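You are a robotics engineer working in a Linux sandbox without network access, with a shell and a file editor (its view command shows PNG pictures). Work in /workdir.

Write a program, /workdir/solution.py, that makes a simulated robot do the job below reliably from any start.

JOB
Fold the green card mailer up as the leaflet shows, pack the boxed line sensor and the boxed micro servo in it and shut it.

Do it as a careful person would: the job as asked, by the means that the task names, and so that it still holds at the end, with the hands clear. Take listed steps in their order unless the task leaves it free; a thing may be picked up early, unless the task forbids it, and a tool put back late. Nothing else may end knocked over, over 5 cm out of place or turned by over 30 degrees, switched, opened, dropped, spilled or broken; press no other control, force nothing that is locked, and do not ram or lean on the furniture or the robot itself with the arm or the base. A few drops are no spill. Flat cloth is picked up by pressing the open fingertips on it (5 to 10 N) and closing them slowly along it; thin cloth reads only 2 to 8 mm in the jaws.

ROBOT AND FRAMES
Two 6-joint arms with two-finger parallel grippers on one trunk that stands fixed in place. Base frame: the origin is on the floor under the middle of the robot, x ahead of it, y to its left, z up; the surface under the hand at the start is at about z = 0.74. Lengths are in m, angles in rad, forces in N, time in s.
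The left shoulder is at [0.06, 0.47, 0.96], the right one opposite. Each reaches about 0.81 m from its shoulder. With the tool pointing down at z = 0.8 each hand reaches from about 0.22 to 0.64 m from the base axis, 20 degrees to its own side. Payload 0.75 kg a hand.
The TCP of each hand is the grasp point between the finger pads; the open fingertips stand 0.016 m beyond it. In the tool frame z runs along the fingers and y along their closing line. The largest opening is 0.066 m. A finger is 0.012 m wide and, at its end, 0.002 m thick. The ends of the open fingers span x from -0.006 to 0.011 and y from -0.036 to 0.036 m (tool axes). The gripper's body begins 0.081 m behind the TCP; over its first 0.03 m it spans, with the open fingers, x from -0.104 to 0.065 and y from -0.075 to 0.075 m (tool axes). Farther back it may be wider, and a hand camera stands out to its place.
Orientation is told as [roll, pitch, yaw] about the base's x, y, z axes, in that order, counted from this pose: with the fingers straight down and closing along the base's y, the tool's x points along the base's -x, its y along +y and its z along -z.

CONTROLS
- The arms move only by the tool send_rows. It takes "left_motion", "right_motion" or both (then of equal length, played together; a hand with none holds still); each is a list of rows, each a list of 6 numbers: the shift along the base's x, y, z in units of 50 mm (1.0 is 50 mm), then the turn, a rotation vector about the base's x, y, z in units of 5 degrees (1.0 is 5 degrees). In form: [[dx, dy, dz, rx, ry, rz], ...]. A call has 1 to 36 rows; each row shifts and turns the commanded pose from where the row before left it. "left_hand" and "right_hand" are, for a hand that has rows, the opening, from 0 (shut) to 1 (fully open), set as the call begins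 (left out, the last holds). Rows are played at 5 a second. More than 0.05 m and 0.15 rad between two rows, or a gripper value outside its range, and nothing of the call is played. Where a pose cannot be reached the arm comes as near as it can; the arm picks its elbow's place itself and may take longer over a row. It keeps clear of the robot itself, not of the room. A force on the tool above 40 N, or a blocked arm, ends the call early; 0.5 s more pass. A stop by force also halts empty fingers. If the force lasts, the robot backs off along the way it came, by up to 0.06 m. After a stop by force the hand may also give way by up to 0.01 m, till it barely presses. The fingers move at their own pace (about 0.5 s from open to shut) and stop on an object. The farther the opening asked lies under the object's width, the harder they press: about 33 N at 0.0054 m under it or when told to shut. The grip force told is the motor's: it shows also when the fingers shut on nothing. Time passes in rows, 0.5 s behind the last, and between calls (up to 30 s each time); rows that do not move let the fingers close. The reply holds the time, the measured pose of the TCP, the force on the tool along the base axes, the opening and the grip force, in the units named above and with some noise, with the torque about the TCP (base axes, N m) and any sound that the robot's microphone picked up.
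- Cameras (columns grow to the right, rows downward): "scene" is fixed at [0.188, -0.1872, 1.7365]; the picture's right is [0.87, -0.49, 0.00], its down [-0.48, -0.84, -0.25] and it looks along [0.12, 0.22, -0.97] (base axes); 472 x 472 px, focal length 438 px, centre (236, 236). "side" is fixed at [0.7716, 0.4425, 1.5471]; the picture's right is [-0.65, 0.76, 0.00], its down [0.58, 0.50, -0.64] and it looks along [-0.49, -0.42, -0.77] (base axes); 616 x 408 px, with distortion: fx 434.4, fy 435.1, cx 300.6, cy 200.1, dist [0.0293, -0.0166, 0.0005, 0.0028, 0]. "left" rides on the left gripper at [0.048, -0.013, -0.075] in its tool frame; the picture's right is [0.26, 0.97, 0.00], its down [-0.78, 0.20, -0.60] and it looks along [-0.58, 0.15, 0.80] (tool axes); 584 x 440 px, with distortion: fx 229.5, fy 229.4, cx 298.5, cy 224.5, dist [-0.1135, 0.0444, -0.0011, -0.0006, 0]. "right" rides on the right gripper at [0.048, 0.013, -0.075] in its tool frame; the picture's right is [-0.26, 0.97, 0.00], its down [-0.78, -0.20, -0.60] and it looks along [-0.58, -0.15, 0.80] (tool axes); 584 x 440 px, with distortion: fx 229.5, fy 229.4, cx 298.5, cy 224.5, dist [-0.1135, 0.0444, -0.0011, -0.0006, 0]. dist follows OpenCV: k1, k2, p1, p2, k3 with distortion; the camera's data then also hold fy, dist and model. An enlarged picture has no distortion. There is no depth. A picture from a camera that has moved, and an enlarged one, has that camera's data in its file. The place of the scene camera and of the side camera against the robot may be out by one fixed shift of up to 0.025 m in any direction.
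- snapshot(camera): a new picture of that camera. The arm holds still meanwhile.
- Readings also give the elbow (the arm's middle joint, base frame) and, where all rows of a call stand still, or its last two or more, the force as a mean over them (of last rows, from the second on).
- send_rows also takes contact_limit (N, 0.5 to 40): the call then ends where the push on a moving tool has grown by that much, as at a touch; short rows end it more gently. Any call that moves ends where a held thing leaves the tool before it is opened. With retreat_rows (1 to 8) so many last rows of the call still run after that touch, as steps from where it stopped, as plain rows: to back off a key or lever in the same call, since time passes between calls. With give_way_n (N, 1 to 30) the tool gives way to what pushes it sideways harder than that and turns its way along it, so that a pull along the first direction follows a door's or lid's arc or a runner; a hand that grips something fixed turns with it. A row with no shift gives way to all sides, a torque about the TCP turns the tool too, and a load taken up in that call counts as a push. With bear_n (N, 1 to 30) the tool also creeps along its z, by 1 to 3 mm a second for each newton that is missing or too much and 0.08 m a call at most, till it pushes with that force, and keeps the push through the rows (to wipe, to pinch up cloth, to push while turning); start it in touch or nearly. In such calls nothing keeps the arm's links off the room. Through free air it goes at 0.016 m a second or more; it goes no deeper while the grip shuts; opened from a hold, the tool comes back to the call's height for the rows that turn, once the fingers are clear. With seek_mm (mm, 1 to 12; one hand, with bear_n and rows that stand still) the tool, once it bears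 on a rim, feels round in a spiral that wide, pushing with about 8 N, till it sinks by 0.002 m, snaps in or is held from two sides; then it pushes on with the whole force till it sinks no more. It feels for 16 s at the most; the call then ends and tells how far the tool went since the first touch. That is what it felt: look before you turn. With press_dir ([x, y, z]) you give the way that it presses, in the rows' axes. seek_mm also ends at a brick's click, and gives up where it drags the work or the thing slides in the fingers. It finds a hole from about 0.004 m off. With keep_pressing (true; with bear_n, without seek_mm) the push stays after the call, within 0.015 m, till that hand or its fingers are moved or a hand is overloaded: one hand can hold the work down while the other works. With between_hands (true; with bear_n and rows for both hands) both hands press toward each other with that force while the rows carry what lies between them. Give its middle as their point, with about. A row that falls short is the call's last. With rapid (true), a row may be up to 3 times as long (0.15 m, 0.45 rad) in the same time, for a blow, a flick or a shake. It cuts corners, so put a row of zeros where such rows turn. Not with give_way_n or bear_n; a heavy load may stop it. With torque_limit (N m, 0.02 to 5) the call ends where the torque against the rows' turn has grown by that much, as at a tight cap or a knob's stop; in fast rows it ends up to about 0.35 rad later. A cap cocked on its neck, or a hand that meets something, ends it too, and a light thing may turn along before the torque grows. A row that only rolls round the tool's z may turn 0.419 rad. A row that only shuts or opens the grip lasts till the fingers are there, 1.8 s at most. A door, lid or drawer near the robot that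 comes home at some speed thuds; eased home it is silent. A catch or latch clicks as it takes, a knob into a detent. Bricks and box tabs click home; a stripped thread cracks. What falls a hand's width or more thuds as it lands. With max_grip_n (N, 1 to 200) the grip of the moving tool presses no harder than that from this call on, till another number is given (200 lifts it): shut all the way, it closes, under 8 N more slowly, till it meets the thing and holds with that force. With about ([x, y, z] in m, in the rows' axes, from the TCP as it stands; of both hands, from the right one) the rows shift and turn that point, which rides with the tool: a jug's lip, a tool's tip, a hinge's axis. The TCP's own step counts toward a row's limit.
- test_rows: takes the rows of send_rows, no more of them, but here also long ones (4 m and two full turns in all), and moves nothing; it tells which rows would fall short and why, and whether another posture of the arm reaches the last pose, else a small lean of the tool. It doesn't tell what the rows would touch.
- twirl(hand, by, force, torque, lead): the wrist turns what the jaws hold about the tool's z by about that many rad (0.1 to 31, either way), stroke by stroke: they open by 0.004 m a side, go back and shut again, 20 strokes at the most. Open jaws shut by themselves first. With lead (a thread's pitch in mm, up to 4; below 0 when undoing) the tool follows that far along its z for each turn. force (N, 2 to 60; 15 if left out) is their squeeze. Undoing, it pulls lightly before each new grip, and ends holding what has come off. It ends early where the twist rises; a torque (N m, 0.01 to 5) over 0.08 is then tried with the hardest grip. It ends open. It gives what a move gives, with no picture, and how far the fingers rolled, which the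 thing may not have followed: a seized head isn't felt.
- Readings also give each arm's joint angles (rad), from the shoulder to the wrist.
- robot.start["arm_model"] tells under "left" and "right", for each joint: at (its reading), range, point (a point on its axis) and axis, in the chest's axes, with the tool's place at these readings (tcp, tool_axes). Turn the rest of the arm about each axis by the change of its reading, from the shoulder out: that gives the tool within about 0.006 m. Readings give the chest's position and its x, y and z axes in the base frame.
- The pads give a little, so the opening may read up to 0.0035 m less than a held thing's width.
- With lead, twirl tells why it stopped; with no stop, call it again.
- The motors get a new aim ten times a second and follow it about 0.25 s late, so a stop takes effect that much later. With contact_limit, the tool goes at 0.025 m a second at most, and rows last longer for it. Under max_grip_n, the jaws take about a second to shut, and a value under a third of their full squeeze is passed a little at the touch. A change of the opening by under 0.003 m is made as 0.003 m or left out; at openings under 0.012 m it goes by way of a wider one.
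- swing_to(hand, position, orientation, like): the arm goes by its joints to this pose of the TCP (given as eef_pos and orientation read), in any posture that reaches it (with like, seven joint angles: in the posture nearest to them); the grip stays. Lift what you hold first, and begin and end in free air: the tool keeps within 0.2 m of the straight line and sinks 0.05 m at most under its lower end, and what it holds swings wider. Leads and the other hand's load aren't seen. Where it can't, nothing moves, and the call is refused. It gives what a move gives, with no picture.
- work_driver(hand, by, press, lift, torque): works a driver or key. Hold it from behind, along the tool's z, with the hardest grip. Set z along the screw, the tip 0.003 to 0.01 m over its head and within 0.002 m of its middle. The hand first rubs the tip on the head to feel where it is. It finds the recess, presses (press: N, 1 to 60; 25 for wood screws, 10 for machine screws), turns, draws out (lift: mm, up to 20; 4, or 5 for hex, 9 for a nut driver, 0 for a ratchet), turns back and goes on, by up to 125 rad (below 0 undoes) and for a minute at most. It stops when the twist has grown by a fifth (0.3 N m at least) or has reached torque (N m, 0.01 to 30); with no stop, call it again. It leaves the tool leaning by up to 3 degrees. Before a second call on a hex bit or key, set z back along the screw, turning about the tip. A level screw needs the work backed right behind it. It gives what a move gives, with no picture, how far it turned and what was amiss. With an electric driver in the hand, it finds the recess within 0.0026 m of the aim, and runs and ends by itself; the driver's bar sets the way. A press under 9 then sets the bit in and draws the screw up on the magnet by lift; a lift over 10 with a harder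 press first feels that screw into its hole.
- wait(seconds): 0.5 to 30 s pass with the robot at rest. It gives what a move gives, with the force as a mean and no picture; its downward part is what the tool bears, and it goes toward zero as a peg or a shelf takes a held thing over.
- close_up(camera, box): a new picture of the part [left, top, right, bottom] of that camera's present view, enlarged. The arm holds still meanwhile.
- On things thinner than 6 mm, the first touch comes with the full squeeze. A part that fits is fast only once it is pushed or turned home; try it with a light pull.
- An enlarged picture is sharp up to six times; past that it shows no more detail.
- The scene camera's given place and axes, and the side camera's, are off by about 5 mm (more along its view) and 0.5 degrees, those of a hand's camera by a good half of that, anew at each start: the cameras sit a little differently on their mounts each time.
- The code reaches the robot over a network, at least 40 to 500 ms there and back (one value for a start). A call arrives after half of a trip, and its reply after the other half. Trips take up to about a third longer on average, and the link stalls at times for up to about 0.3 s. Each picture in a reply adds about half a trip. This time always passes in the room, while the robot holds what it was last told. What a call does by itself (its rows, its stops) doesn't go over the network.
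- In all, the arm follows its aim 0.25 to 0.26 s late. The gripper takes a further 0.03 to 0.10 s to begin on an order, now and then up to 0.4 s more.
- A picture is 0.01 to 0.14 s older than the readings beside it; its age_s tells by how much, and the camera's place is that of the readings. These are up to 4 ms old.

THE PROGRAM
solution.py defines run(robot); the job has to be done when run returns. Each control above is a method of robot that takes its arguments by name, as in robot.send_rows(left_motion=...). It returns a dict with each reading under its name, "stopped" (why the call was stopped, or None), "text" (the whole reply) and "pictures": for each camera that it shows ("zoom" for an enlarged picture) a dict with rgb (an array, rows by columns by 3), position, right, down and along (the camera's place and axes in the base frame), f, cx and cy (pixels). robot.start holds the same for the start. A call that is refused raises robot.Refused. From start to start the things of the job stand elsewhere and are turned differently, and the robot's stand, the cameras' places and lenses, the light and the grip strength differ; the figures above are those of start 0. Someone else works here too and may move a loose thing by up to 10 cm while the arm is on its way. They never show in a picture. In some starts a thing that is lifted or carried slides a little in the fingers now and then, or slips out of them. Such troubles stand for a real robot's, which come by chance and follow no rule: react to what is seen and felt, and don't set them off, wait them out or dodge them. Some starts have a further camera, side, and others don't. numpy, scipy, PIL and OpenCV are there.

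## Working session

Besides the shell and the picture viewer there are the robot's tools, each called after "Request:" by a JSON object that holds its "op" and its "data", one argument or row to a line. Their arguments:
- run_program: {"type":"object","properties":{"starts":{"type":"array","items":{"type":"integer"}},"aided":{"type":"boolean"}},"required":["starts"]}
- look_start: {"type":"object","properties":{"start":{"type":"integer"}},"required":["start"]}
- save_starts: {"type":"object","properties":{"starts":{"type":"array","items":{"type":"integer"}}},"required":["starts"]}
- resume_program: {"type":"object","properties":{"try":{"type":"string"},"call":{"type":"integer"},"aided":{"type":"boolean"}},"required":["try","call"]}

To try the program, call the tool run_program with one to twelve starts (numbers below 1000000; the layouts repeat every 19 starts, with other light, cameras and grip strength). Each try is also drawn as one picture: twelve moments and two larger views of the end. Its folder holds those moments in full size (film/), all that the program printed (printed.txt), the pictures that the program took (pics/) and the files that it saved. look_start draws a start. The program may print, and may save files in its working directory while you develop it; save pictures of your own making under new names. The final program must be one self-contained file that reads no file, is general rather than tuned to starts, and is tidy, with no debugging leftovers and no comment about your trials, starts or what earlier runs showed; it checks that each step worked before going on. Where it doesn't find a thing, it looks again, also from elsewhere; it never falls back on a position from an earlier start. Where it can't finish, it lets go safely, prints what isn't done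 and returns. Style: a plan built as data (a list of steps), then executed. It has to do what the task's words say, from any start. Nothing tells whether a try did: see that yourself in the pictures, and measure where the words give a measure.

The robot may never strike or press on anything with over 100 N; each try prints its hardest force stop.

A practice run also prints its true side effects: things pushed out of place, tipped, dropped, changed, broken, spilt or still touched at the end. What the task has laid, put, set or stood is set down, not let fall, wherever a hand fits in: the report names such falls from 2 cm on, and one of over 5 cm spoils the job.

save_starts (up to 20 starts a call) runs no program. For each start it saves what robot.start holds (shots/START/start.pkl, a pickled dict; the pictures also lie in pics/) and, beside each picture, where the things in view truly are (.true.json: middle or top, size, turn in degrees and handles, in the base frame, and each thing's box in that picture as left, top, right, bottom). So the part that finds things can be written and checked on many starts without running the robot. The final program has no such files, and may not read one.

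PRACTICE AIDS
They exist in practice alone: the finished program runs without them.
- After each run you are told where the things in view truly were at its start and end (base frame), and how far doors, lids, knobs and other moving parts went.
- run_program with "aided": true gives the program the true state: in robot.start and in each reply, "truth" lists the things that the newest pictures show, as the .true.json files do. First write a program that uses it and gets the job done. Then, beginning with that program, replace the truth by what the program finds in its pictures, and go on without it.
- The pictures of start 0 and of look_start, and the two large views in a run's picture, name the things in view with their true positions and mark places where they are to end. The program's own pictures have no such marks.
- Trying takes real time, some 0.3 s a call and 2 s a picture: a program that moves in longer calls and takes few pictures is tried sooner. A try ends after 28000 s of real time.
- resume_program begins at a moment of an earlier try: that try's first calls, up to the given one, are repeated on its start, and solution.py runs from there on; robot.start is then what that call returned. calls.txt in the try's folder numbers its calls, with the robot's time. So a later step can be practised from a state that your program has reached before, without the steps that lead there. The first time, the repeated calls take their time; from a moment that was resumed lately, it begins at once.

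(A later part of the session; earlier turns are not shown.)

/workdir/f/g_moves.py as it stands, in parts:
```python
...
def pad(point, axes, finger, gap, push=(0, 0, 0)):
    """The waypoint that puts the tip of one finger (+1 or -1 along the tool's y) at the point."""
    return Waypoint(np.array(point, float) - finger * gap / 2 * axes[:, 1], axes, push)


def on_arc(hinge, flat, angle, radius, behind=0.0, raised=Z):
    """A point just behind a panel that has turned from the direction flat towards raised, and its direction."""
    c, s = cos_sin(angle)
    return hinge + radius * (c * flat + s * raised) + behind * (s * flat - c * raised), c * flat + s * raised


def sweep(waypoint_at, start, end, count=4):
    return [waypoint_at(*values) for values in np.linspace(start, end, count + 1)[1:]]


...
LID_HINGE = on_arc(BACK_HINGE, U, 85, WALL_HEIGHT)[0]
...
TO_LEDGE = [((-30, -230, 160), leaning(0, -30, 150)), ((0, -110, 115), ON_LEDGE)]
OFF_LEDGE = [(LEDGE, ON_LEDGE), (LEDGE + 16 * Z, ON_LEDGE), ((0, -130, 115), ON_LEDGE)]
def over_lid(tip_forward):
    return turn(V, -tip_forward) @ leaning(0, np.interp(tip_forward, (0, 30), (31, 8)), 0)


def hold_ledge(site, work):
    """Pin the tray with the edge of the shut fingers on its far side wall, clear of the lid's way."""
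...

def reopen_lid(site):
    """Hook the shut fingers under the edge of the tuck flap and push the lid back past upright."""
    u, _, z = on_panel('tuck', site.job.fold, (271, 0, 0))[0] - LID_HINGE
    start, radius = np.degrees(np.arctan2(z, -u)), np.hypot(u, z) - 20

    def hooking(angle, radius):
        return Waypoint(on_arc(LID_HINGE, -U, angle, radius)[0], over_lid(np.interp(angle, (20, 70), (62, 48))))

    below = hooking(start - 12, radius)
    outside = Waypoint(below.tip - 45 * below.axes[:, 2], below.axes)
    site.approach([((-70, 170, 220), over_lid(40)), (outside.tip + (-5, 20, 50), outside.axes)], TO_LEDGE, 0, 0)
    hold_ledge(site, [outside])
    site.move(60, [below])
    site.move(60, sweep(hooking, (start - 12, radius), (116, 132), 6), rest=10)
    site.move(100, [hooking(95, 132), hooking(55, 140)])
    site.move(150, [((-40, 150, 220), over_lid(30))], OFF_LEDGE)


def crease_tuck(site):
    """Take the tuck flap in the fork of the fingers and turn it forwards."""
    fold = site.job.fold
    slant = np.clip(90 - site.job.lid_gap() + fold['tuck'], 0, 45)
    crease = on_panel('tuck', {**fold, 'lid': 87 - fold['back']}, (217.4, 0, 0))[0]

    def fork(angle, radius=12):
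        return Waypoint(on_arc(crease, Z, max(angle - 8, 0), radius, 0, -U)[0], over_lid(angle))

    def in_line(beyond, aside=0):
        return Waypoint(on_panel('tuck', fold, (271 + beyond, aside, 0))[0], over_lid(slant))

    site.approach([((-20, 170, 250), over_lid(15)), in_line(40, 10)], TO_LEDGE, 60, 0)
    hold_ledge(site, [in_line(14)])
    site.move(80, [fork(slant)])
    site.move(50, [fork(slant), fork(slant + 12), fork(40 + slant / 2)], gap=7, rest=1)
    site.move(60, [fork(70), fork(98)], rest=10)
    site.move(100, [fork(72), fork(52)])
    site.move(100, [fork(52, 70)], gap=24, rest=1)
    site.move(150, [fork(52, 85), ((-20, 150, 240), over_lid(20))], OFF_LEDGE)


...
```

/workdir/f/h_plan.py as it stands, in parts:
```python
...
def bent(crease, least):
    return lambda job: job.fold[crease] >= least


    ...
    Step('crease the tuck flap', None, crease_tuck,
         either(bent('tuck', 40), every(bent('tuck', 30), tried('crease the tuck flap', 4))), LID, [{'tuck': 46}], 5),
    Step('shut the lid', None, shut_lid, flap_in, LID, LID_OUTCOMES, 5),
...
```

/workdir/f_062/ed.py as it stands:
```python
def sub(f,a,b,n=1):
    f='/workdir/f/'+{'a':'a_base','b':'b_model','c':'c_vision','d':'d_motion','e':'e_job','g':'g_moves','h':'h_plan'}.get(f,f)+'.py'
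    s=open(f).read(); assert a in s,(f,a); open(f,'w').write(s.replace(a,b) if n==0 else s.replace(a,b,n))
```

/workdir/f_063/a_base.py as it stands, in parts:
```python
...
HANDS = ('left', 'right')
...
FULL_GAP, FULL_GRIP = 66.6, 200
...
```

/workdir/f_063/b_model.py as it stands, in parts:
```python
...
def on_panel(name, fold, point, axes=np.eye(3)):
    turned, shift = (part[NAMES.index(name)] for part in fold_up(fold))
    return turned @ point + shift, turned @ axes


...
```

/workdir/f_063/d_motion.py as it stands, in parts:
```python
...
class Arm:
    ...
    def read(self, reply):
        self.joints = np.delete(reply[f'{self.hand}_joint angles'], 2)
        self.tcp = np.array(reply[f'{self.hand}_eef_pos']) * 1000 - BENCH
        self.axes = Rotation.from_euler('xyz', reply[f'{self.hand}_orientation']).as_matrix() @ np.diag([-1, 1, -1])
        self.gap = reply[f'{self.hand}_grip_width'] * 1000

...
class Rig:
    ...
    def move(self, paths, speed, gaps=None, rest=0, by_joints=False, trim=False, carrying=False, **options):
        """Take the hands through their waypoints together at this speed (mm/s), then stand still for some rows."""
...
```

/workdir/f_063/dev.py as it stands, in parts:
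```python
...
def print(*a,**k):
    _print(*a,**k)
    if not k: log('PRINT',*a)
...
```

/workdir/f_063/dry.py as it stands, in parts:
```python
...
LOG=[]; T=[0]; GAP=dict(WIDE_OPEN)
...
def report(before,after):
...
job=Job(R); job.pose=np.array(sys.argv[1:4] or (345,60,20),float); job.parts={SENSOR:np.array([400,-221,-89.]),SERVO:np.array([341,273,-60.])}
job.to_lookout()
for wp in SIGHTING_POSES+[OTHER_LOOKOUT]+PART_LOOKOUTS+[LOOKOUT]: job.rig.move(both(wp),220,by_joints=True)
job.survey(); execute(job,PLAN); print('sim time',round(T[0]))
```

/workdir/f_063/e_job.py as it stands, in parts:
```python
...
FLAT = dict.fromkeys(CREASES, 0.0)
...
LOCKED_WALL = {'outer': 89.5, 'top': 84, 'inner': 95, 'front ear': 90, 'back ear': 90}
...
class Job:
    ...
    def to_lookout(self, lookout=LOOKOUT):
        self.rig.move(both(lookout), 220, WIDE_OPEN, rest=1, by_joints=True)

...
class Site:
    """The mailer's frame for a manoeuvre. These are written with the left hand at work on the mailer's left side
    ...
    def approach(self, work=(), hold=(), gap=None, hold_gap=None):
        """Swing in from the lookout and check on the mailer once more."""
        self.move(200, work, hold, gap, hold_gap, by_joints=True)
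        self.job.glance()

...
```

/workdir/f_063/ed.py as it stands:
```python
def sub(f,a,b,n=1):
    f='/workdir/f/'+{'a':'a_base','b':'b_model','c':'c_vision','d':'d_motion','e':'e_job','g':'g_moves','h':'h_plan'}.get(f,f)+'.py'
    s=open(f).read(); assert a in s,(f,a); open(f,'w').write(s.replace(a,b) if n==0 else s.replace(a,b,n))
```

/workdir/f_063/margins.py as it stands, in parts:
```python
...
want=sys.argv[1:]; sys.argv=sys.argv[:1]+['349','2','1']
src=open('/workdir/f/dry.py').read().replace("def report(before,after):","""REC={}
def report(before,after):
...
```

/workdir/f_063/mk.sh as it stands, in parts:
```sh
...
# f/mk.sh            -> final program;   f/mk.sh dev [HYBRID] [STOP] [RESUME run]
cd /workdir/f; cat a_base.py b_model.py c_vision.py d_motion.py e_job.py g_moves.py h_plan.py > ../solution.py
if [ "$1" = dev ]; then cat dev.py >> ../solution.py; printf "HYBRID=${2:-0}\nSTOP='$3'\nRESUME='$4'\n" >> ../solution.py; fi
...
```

```bash
cd /workdir/f; cat > /tmp/e2.py <<'E'
from ed import sub
s=open('g_moves.py').read()
old=s[s.index('def reopen_lid'):s.index('def crease_tuck')]
sub('g',old,'''def reopen_lid(site):
    """Hook one finger under the edge of the tuck flap and push the lid back past upright."""
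    axes = over_lid(50)
    u, _, z = on_panel('tuck', site.job.fold, (271, 0, 0))[0] + axes @ (0, -10, 16) - LID_HINGE
    start, radius = np.degrees(np.arctan2(z, -u)), np.hypot(u, z)

    def hooking(angle, radius, drawn_back=0):
        axes = over_lid(np.interp(angle, (start, 110), (50, 35)))
        return pad(on_arc(LID_HINGE, -U, angle, radius)[0] - drawn_back * axes[:, 2], axes, -1, FULL_GAP)

    site.approach([((-50, 170, 240), over_lid(30)), hooking(start + 8, radius + 10, 70)], TO_LEDGE, FULL_GAP, 0)
    hold_ledge(site, [hooking(start, radius, 35)])
    site.move(60, [hooking(start, radius)])
    site.move(60, sweep(hooking, (start, radius), (114, 134), 6), rest=10)
    site.move(100, [hooking(95, 134), hooking(66, 140), hooking(66, 140, 50)])
    site.move(150, [((-30, 150, 240), over_lid(25))], OFF_LEDGE)


''')
sub('g',"fork(70), fork(98)","fork(70), fork(95)")
sub('h',"bent('tuck', 40)","bent('tuck', 39)")
sub('h',"[{'tuck': 46}]","[{'tuck': 45}]")
E
PYTHONPATH=. python3 /tmp/e2.py; cd ..; python3 f/margins.py tuck
cat > /tmp/dry2.py <<'E'
import sys
src=open('/workdir/f/dry.py').read()
src=src[:src.index('job.to_lookout()\nfor wp')]
exec(src)
job.to_lookout(); LOG.clear()
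for pose in((365,0,0),(385,15,5),(399,-18,-5),(399,18,5),(405,5,0)):
  for lid,tuck in((53,50),(80,30),(20,35),(76,55)):
    job.pose=np.array(pose,float); job.fold={**FLAT,**{f'{s} {k}':v for s in HANDS for k,v in {**LOCKED_WALL,'wing':90}.items()},'front':86,'back':90,'lid':lid,'tuck':tuck}
    print(pose,lid,tuck)
    try:
        reopen_lid(Site(job,None,0)); b=dict(job.fold); job.fold.update(lid=8,tuck=36); job.to_lookout(); report(b,job.fold)
        if lid==53: crease_tuck(Site(job,None,0)); b=dict(job.fold); job.fold.update(lid=2,tuck=45); job.to_lookout(); report(b,job.fold)
    except Setback as e: print('   SETBACK',e,LOG[-1][0]); LOG.clear(); job.to_lookout()
E
python3 /tmp/dry2.py | tr '\n' ' ' | sed 's/ (/\n(/g'
```

```text
sim time 979
== crease the tuck flap 24
 x 365  0.05plate485  0.05plate485 |  0.05plate485  0.05plate485 |  0.05plate485  0.05plate485
 x 380  0.05plate485  0.05plate485 |  0.05plate485  0.05plate485 |  0.05plate485  0.05plate485
 x 395  0.05plate485  0.05plate485 |  0.05plate485  0.05plate485 |  0.05plate485  0.05plate485
 x 410  0.05plate485  0.05plate485 |  0.05plate485  0.05plate485 |  0.05plate485 -1.00reach481
(365, 0, 0) 53 50     crease_tuck:485 plate=23.21
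(365, 0, 0) 80 30     reopen_lid:461 plate=20.25     hold_ledge:444 plate=-0.45     hold_ledge:445 plate=-0.45     hold_ledge:446 plate=-0.45     reopen_lid:463 plate=-6.76     reopen_lid:464 plate=0.17
(365, 0, 0) 20 35
(365, 0, 0) 76 55     reopen_lid:461 plate=14.65     hold_ledge:444 plate=-5.17     hold_ledge:445 plate=-5.17     hold_ledge:446 plate=-5.17     reopen_lid:463 plate=-7.43     reopen_lid:464 plate=0.84
(385, 15, 5) 53 50     crease_tuck:485 plate=23.21
(385, 15, 5) 80 30     hold_ledge:444 plate=4.53     hold_ledge:445 plate=4.53     hold_ledge:446 plate=4.53     reopen_lid:463 plate=1.21     reopen_lid:464 plate=10.71
(385, 15, 5) 20 35
(385, 15, 5) 76 55     reopen_lid:461 plate=19.19     hold_ledge:444 plate=0.04     hold_ledge:445 plate=2.49     hold_ledge:446 plate=2.49     reopen_lid:463 plate=1.46     reopen_lid:464 plate=9.77
(399, -18, -5) 53 50     crease_tuck:485 plate=23.21
(399, -18, -5) 80 30     hold_ledge:444 plate=6.25     hold_ledge:445 plate=6.25     hold_ledge:446 plate=6.25     reopen_lid:463 plate=9.04     reopen_lid:464 plate=16.64
(399, -18, -5) 20 35
(399, -18, -5) 76 55     hold_ledge:444 plate=7.93     hold_ledge:445 plate=7.93     hold_ledge:446 plate=7.93     reopen_lid:463 plate=8.89     reopen_lid:464 plate=23.24
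(399, 18, 5) 53 50     crease_tuck:485 plate=23.21
(399, 18, 5) 80 30     hold_ledge:444 plate=6.25     hold_ledge:445 plate=6.25     hold_ledge:446 plate=6.25     reopen_lid:463 plate=9.04     reopen_lid:464 plate=16.64
(399, 18, 5) 20 35
(399, 18, 5) 76 55     hold_ledge:444 plate=7.93     hold_ledge:445 plate=7.93     hold_ledge:446 plate=7.93     reopen_lid:463 plate=8.89     reopen_lid:464 plate=23.24
(405, 5, 0) 53 50     crease_tuck:485 plate=23.21
(405, 5, 0) 80 30     hold_ledge:444 plate=9.70     hold_ledge:445 plate=9.70     hold_ledge:446 plate=9.70     reopen_lid:463 plate=11.65     reopen_lid:464 plate=19.36
(405, 5, 0) 20 35
(405, 5, 0) 76 55     hold_ledge:444 plate=11.96     hold_ledge:445 plate=11.96     hold_ledge:446 plate=11.96     reopen_lid:463 plate=11.57 
```

```bash
cd /workdir; wc -l f/*.py; cat f/mk.sh; cat f/dev.py
```

```text
   144 f/a_base.py
   116 f/b_model.py
   310 f/c_vision.py
   197 f/d_motion.py
   149 f/dev.py
    66 f/dry.py
   254 f/e_job.py
     3 f/ed.py
   610 f/g_moves.py
   167 f/h_plan.py
    36 f/margins.py
    21 f/t_cal.py
    34 f/t_look.py
  2107 total
#!/bin/bash
# f/mk.sh            -> final program;   f/mk.sh dev [HYBRID] [STOP] [RESUME run]
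cd /workdir/f; cat a_base.py b_model.py c_vision.py d_motion.py e_job.py g_moves.py h_plan.py > ../solution.py
if [ "$1" = dev ]; then cat dev.py >> ../solution.py; printf "HYBRID=${2:-0}\nSTOP='$3'\nRESUME='$4'\n" >> ../solution.py; fi
python3 -m py_compile ../solution.py && wc -l ../solution.py


# ======== development wrapper (not part of the final program)
import os, pickle, glob, sys, json, time as _time
SHORT={'front':'F','back':'B','lid':'lid','tuck':'tk'}
for _s in HANDS:
    for _a,_b in(('outer','o'),('top','t'),('inner','i'),('front ear','fe'),('back ear','be'),('wing','w')): SHORT[f'{_s} {_a}']=_s[0].upper()+_b
TRUE={'fold':{},'pose':None,'parts':{}}
def _truth(r):
    for t in r.get('truth',[]):
        n=t['name'].replace('green card mailer','').strip()
        if 'now' in t: TRUE['fold'][n.replace(' wall top',' top').replace(' wall','').replace('lid wing','wing').replace(' flap','')]=t['now']
        elif n=='': TRUE['pose']=np.array([t['centre'][0]*1e3,t['centre'][1]*1e3,(t['yaw']+270)%360-180]); TRUE['tilt']=t['tilt']
        elif 'boxed' in n: TRUE['parts'][n]=np.array([t['centre'][0]*1e3,t['centre'][1]*1e3,t['yaw'],t['centre'][2]*1e3-740])
def _f(v,n=0): return '['+' '.join(f'{x:.{n}f}' for x in np.ravel(v))+']'
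def _fold(f): return ' '.join(f'{SHORT[k]}{f[k]:.0f}' for k in CREASES if k in f and abs(f[k])>2.5)
def log(*a):
    with open('log.txt','a') as f: print(*a,file=f)
class Spy:
    def __init__(s,r): s.r=r; s.start=r.start; s.Refused=r.Refused; s.t=r.start['time_s']; _truth(r.start); s.pics=[]; s.text=''
    def __getattr__(s,n):
        def call(**k):
            r=getattr(s.r,n)(**k); _truth(r); s.t=r.get('time_s',s.t)
            if n=='close_up': s.pics=s.pics[-2:]+[r['pictures']['zoom']['rgb']]
            else: s.text+=' '.join(l for l in r['text'].split('\n') if not l.startswith(('stops so','time_s','left_','right_','left joints','right joints','chest','taken')))[:150]; s.last=r
            return r
        return call
def _wrap(cls,name,after):
    old=getattr(cls,name)
    def new(s,*a,**k):
        try: r=old(s,*a,**k)
        except Exception as e: after(s,a,k,e); raise
        after(s,a,k,r); return r
    setattr(cls,name,new)
def _moved(rig,a,k,r):
    fr=sys._getframe(2)
    while fr.f_code.co_name in('move','approach','new','make_up','_smove'): fr=fr.f_back
    o=f'  {rig.robot.t:.0f} {fr.f_code.co_name}:{fr.f_lineno}'
    for h in a[0] if isinstance(a[0],dict) else []:
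        arm=rig.arms[h]; tip=arm.pose()[0]; e=tip-tip_pose(h,arm.target())[0]
        if JOB.pose is not None: tip=np.r_[JOB.to_mailer_frame(tip)[:2],tip[2]]
        o+=f" {h[0]}{_f(tip)}e{_f(e)}F{_f(rig.robot.last[h+'_wrist_force'])}g{arm.gap:.0f}"
    if TRUE['pose'] is not None: o+=f" M{_f(TRUE['pose'])}{'/%d'%TRUE['tilt'] if TRUE['tilt'] else ''} "+_fold({k:v for k,v in TRUE['fold'].items() if abs(v-LASTF.get(k,0))>2.5})
    log(o,rig.robot.text); rig.robot.text=''
LASTF={}
def _surveyed(job,a,k,r):
    sp=job.rig.robot; o=f"{sp.t:.1f} SURVEY {_f(job.pose,1)} q{r if isinstance(r,float) else 0:.2f} {_fold(job.fold)}"
    if TRUE['pose'] is not None:
        o+=f" | dpose{_f(job.pose-TRUE['pose'],1)} "+' '.join(f'{SHORT[k]}:{v:.0f}/{job.fold[k]:.0f}' for k,v in TRUE['fold'].items() if abs(v-job.fold[k])>4)
    log(o); LASTF.update(TRUE['fold'])
    pickle.dump({'views':[(tuple(v.camera),cv2.imencode('.png',p)[1]) for v,p in zip(job.views,sp.pics)],'true':TRUE,'before':BEFORE,'outcomes':a,'pose':job.pose,'fold':job.fold},open(f'survey_{sp.t:06.1f}.pkl','wb'))
    BEFORE.update(pose=job.pose.copy(),fold=dict(job.fold))
    if isinstance(r,Exception) and not HYBRID: return
    if HYBRID and TRUE['pose'] is not None:
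        job.fold.update({k:v for k,v in TRUE['fold'].items() if abs(v-job.fold[k])>4})
def _save(job,a,k,r):
    sp=job.rig.robot
    d={k:v for k,v in job.__dict__.items() if k not in('rig','views','parts','packed','calibrate','locate','survey','load','tumbled')}
    pickle.dump({'job':d,'parts':{p.name:v for p,v in job.parts.items()},'packed':{p.name:v for p,v in job.packed.items()},'scene':tuple(job.rig.scene),'arms':{h:a.__dict__ for h,a in job.rig.arms.items()},'true':TRUE,'shapes':job.rig.shapes,'lenses':{k:tuple(v) for k,v in job.rig.lenses.items()},'mounts':job.rig.mounts},open(f'state_{sp.t:06.1f}.pkl','wb'))
    if job.packed: log('   packed',{p.name[6:]:_f(v) for p,v in job.packed.items()})
BEFORE={}
_tl=Job.to_lookout
def _to_lookout(s,*a): TRUE['fold'].clear(); _tl(s,*a)
Job.to_lookout=_to_lookout
_wrap(Rig,'move',_moved); _wrap(Rig,'wait',_moved); _wrap(Job,'survey',_surveyed); _wrap(Job,'check_contents',_save)
_wrap(Job,'calibrate',lambda j,a,k,r:log('CAL',_f(j.pose,1),TRUE['pose'],*[_f(x.errors*([1e3]*6+[1]*3+[1e3]*3)) for x in j.rig.arms.values()],r or ''))
_wrap(Job,'follow',lambda j,a,k,r:log('FOLLOW',_f(j.pose,1),TRUE['pose'],r or ''))
_wrap(Job,'sight_with',lambda j,a,k,r:r or log('   no sight',a))
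_wrap(Job,'locate',lambda j,a,k,r:log('LOCATE',a[0].name,r if isinstance(r,Exception) else _f(r),TRUE['parts'].get(a[0].name)))
_Site=Site.__init__
def _site(s,job,hand,attempt):
    _Site(s,job,hand,attempt); st=sys._getframe(1).f_locals.get('step')
    if st:
        log('STEP',st.name,attempt)
        if STOP and STOP in st.name: raise SystemExit
Site.__init__=_site
_print=print
def print(*a,**k):
    _print(*a,**k)
    if not k: log('PRINT',*a)
_run=run; _Job=Job.__init__
def run(robot):
    global JOB
    sp=Spy(robot)
    def init(s,r):
        global JOB
        JOB=s
        if sp.t<1: return _Job(s,r)
        fs=[f for f in glob.glob(f"/workdir/runs/{RESUME}_start{os.getcwd().split('start')[1].split('_')[0]}/state_*.pkl") if abs(float(f[-10:-4])-sp.t)<4]; d=pickle.load(open(fs[0],'rb'))
        s.rig=Rig.__new__(Rig); s.rig.robot=r; s.rig.scene=Camera(*d['scene']); s.rig.shapes=d['shapes']; s.rig.lenses={k:Camera(*v) for k,v in d['lenses'].items()}; s.rig.mounts=d['mounts']; s.rig.clicks=0; s.rig.arms={}
        for h in HANDS: s.rig.arms[h]=Arm.__new__(Arm); s.rig.arms[h].__dict__.update(d['arms'][h]); s.rig.arms[h].read(r.start); s.rig.arms[h].restart()
        s.__dict__.update(d['job']); P={p.name:p for p in(SERVO,SENSOR)}; s.parts={P[k]:v for k,v in d['parts'].items()}; s.packed={P[k]:np.array([4.,P[k].berth,0]) for k in d['packed']}; TRUE.update(d['true']); s.views=[]; s.load=None; s.tumbled=set()
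        s.calibrate=lambda:None; loc=s.locate; n=[0]
        def locate(p):
            n[0]+=1
            if n[0]>2: return loc(p)
        s.locate=locate; sv=s.survey
        def survey(*a):
            sv(*a)
            if not a: s.check_contents()
        s.survey=survey
    Job.__init__=init
    try: _run(sp)
    except SystemExit: pass
    print('t',sp.t,{k:v for k,v in JOB.tries.items() if v>1})
FINE=os.path.exists('/workdir/FINE') and open('/workdir/FINE').read().split()
_note=Rig.note
def _fine(s,reply):
    r=_note(s,reply); names=[]; fr=sys._getframe(1)
    while fr: names.append(fr.f_code.co_name); fr=fr.f_back
    Rig.ROWS_PER_CALL=36
    if FINE and any(n in names for n in FINE) and 'approach' not in names:
        o='      .'
        for h,arm in s.arms.items():
            tip=arm.pose()[0]; o+=f" {h[0]}{_f(np.r_[JOB.to_mailer_frame(tip)[:2],tip[2]])}F{_f(reply[h+'_wrist_force'])}"
        log(o,f"M{_f(TRUE['pose'])}/{TRUE['tilt']}",_fold({k:TRUE['fold'][k] for k in('back','lid','tuck') if k in TRUE['fold']}),(reply['stopped'] or '')[:18])
    return r
Rig.note=_fine

if os.path.exists('/workdir/MISPLACE'):
    _lay=lay_in_berth; _seen=set()
    def lay_in_berth(part,site):
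        if part in _seen: return _lay(part,site)
        _seen.add(part); v=part.berth*SIGN[site.hand]
        u,v,yaw=(-14,v,8) if part is SENSOR else (-8,v-14,-35)
        axes=leaning(-14,0,270+yaw); site.move(60,[((u,v,30),axes)],carrying=True)
        b=site.place(((u,v,0),axes),site.hand); put_down(site.job,b.tip,b.axes)
        site.move(150, [((-12, v, 100), INTO_TRAY), ((-30, 160, 140), INTO_TRAY)])

if os.path.exists('/workdir/SABOTAGE'):
    _n=int(os.getcwd().split('start')[1].split('_')[0]); SAB=json.load(open('/workdir/SABOTAGE')).get(str(_n),[])
    _src=open('/workdir/solution.py').read()
    if 'underbent' in SAB:
        _s=_src[_src.index('def shut_lid('):_src.index('def press_lid(')].replace('def shut_lid','def bad_shut').replace('40, 62, 116','46, 62, 80').replace(', on_tuck(88, 41, 2, 7), on_tuck(104, 40, 2, 6)','').replace('expect(corner, 12','expect(corner, 92')
        exec(_s); PLAN[-2]=PLAN[-2]._replace(action=lambda site:(shut_lid if site.attempt else bad_shut)(site))
    _sm=Site.move; _cnt=Counter()
    def _smove(s,*a,**k):
        name=sys._getframe(1).f_code.co_name; _cnt[name]+=1
        if 'nostroke' in SAB and name=='roll_side' and a[0]==20 and len(a[1])==1: return
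        for item in SAB:
            if item[0]==name and item[1]==_cnt[name]:
                log('SABOTAGE',item)
                if item[2]=='drop':
                    _sm(s,150,[((-15,160,100),INTO_TRAY),((item[3],item[4],100),INTO_TRAY)],rest=1); _sm(s,100,[((item[3],item[4],100),INTO_TRAY)],gap=66,rest=3); _sm(s,100,[((item[3],item[4],100),INTO_TRAY)],gap=0,rest=3)
                elif item[2]=='part': _sm(s,a[0],a[1][:item[3]],rest=1)
                else: _sm(s,*a,**k)
                raise Setback('sabotage')
        _sm(s,*a,**k)
    Site.move=_smove
```

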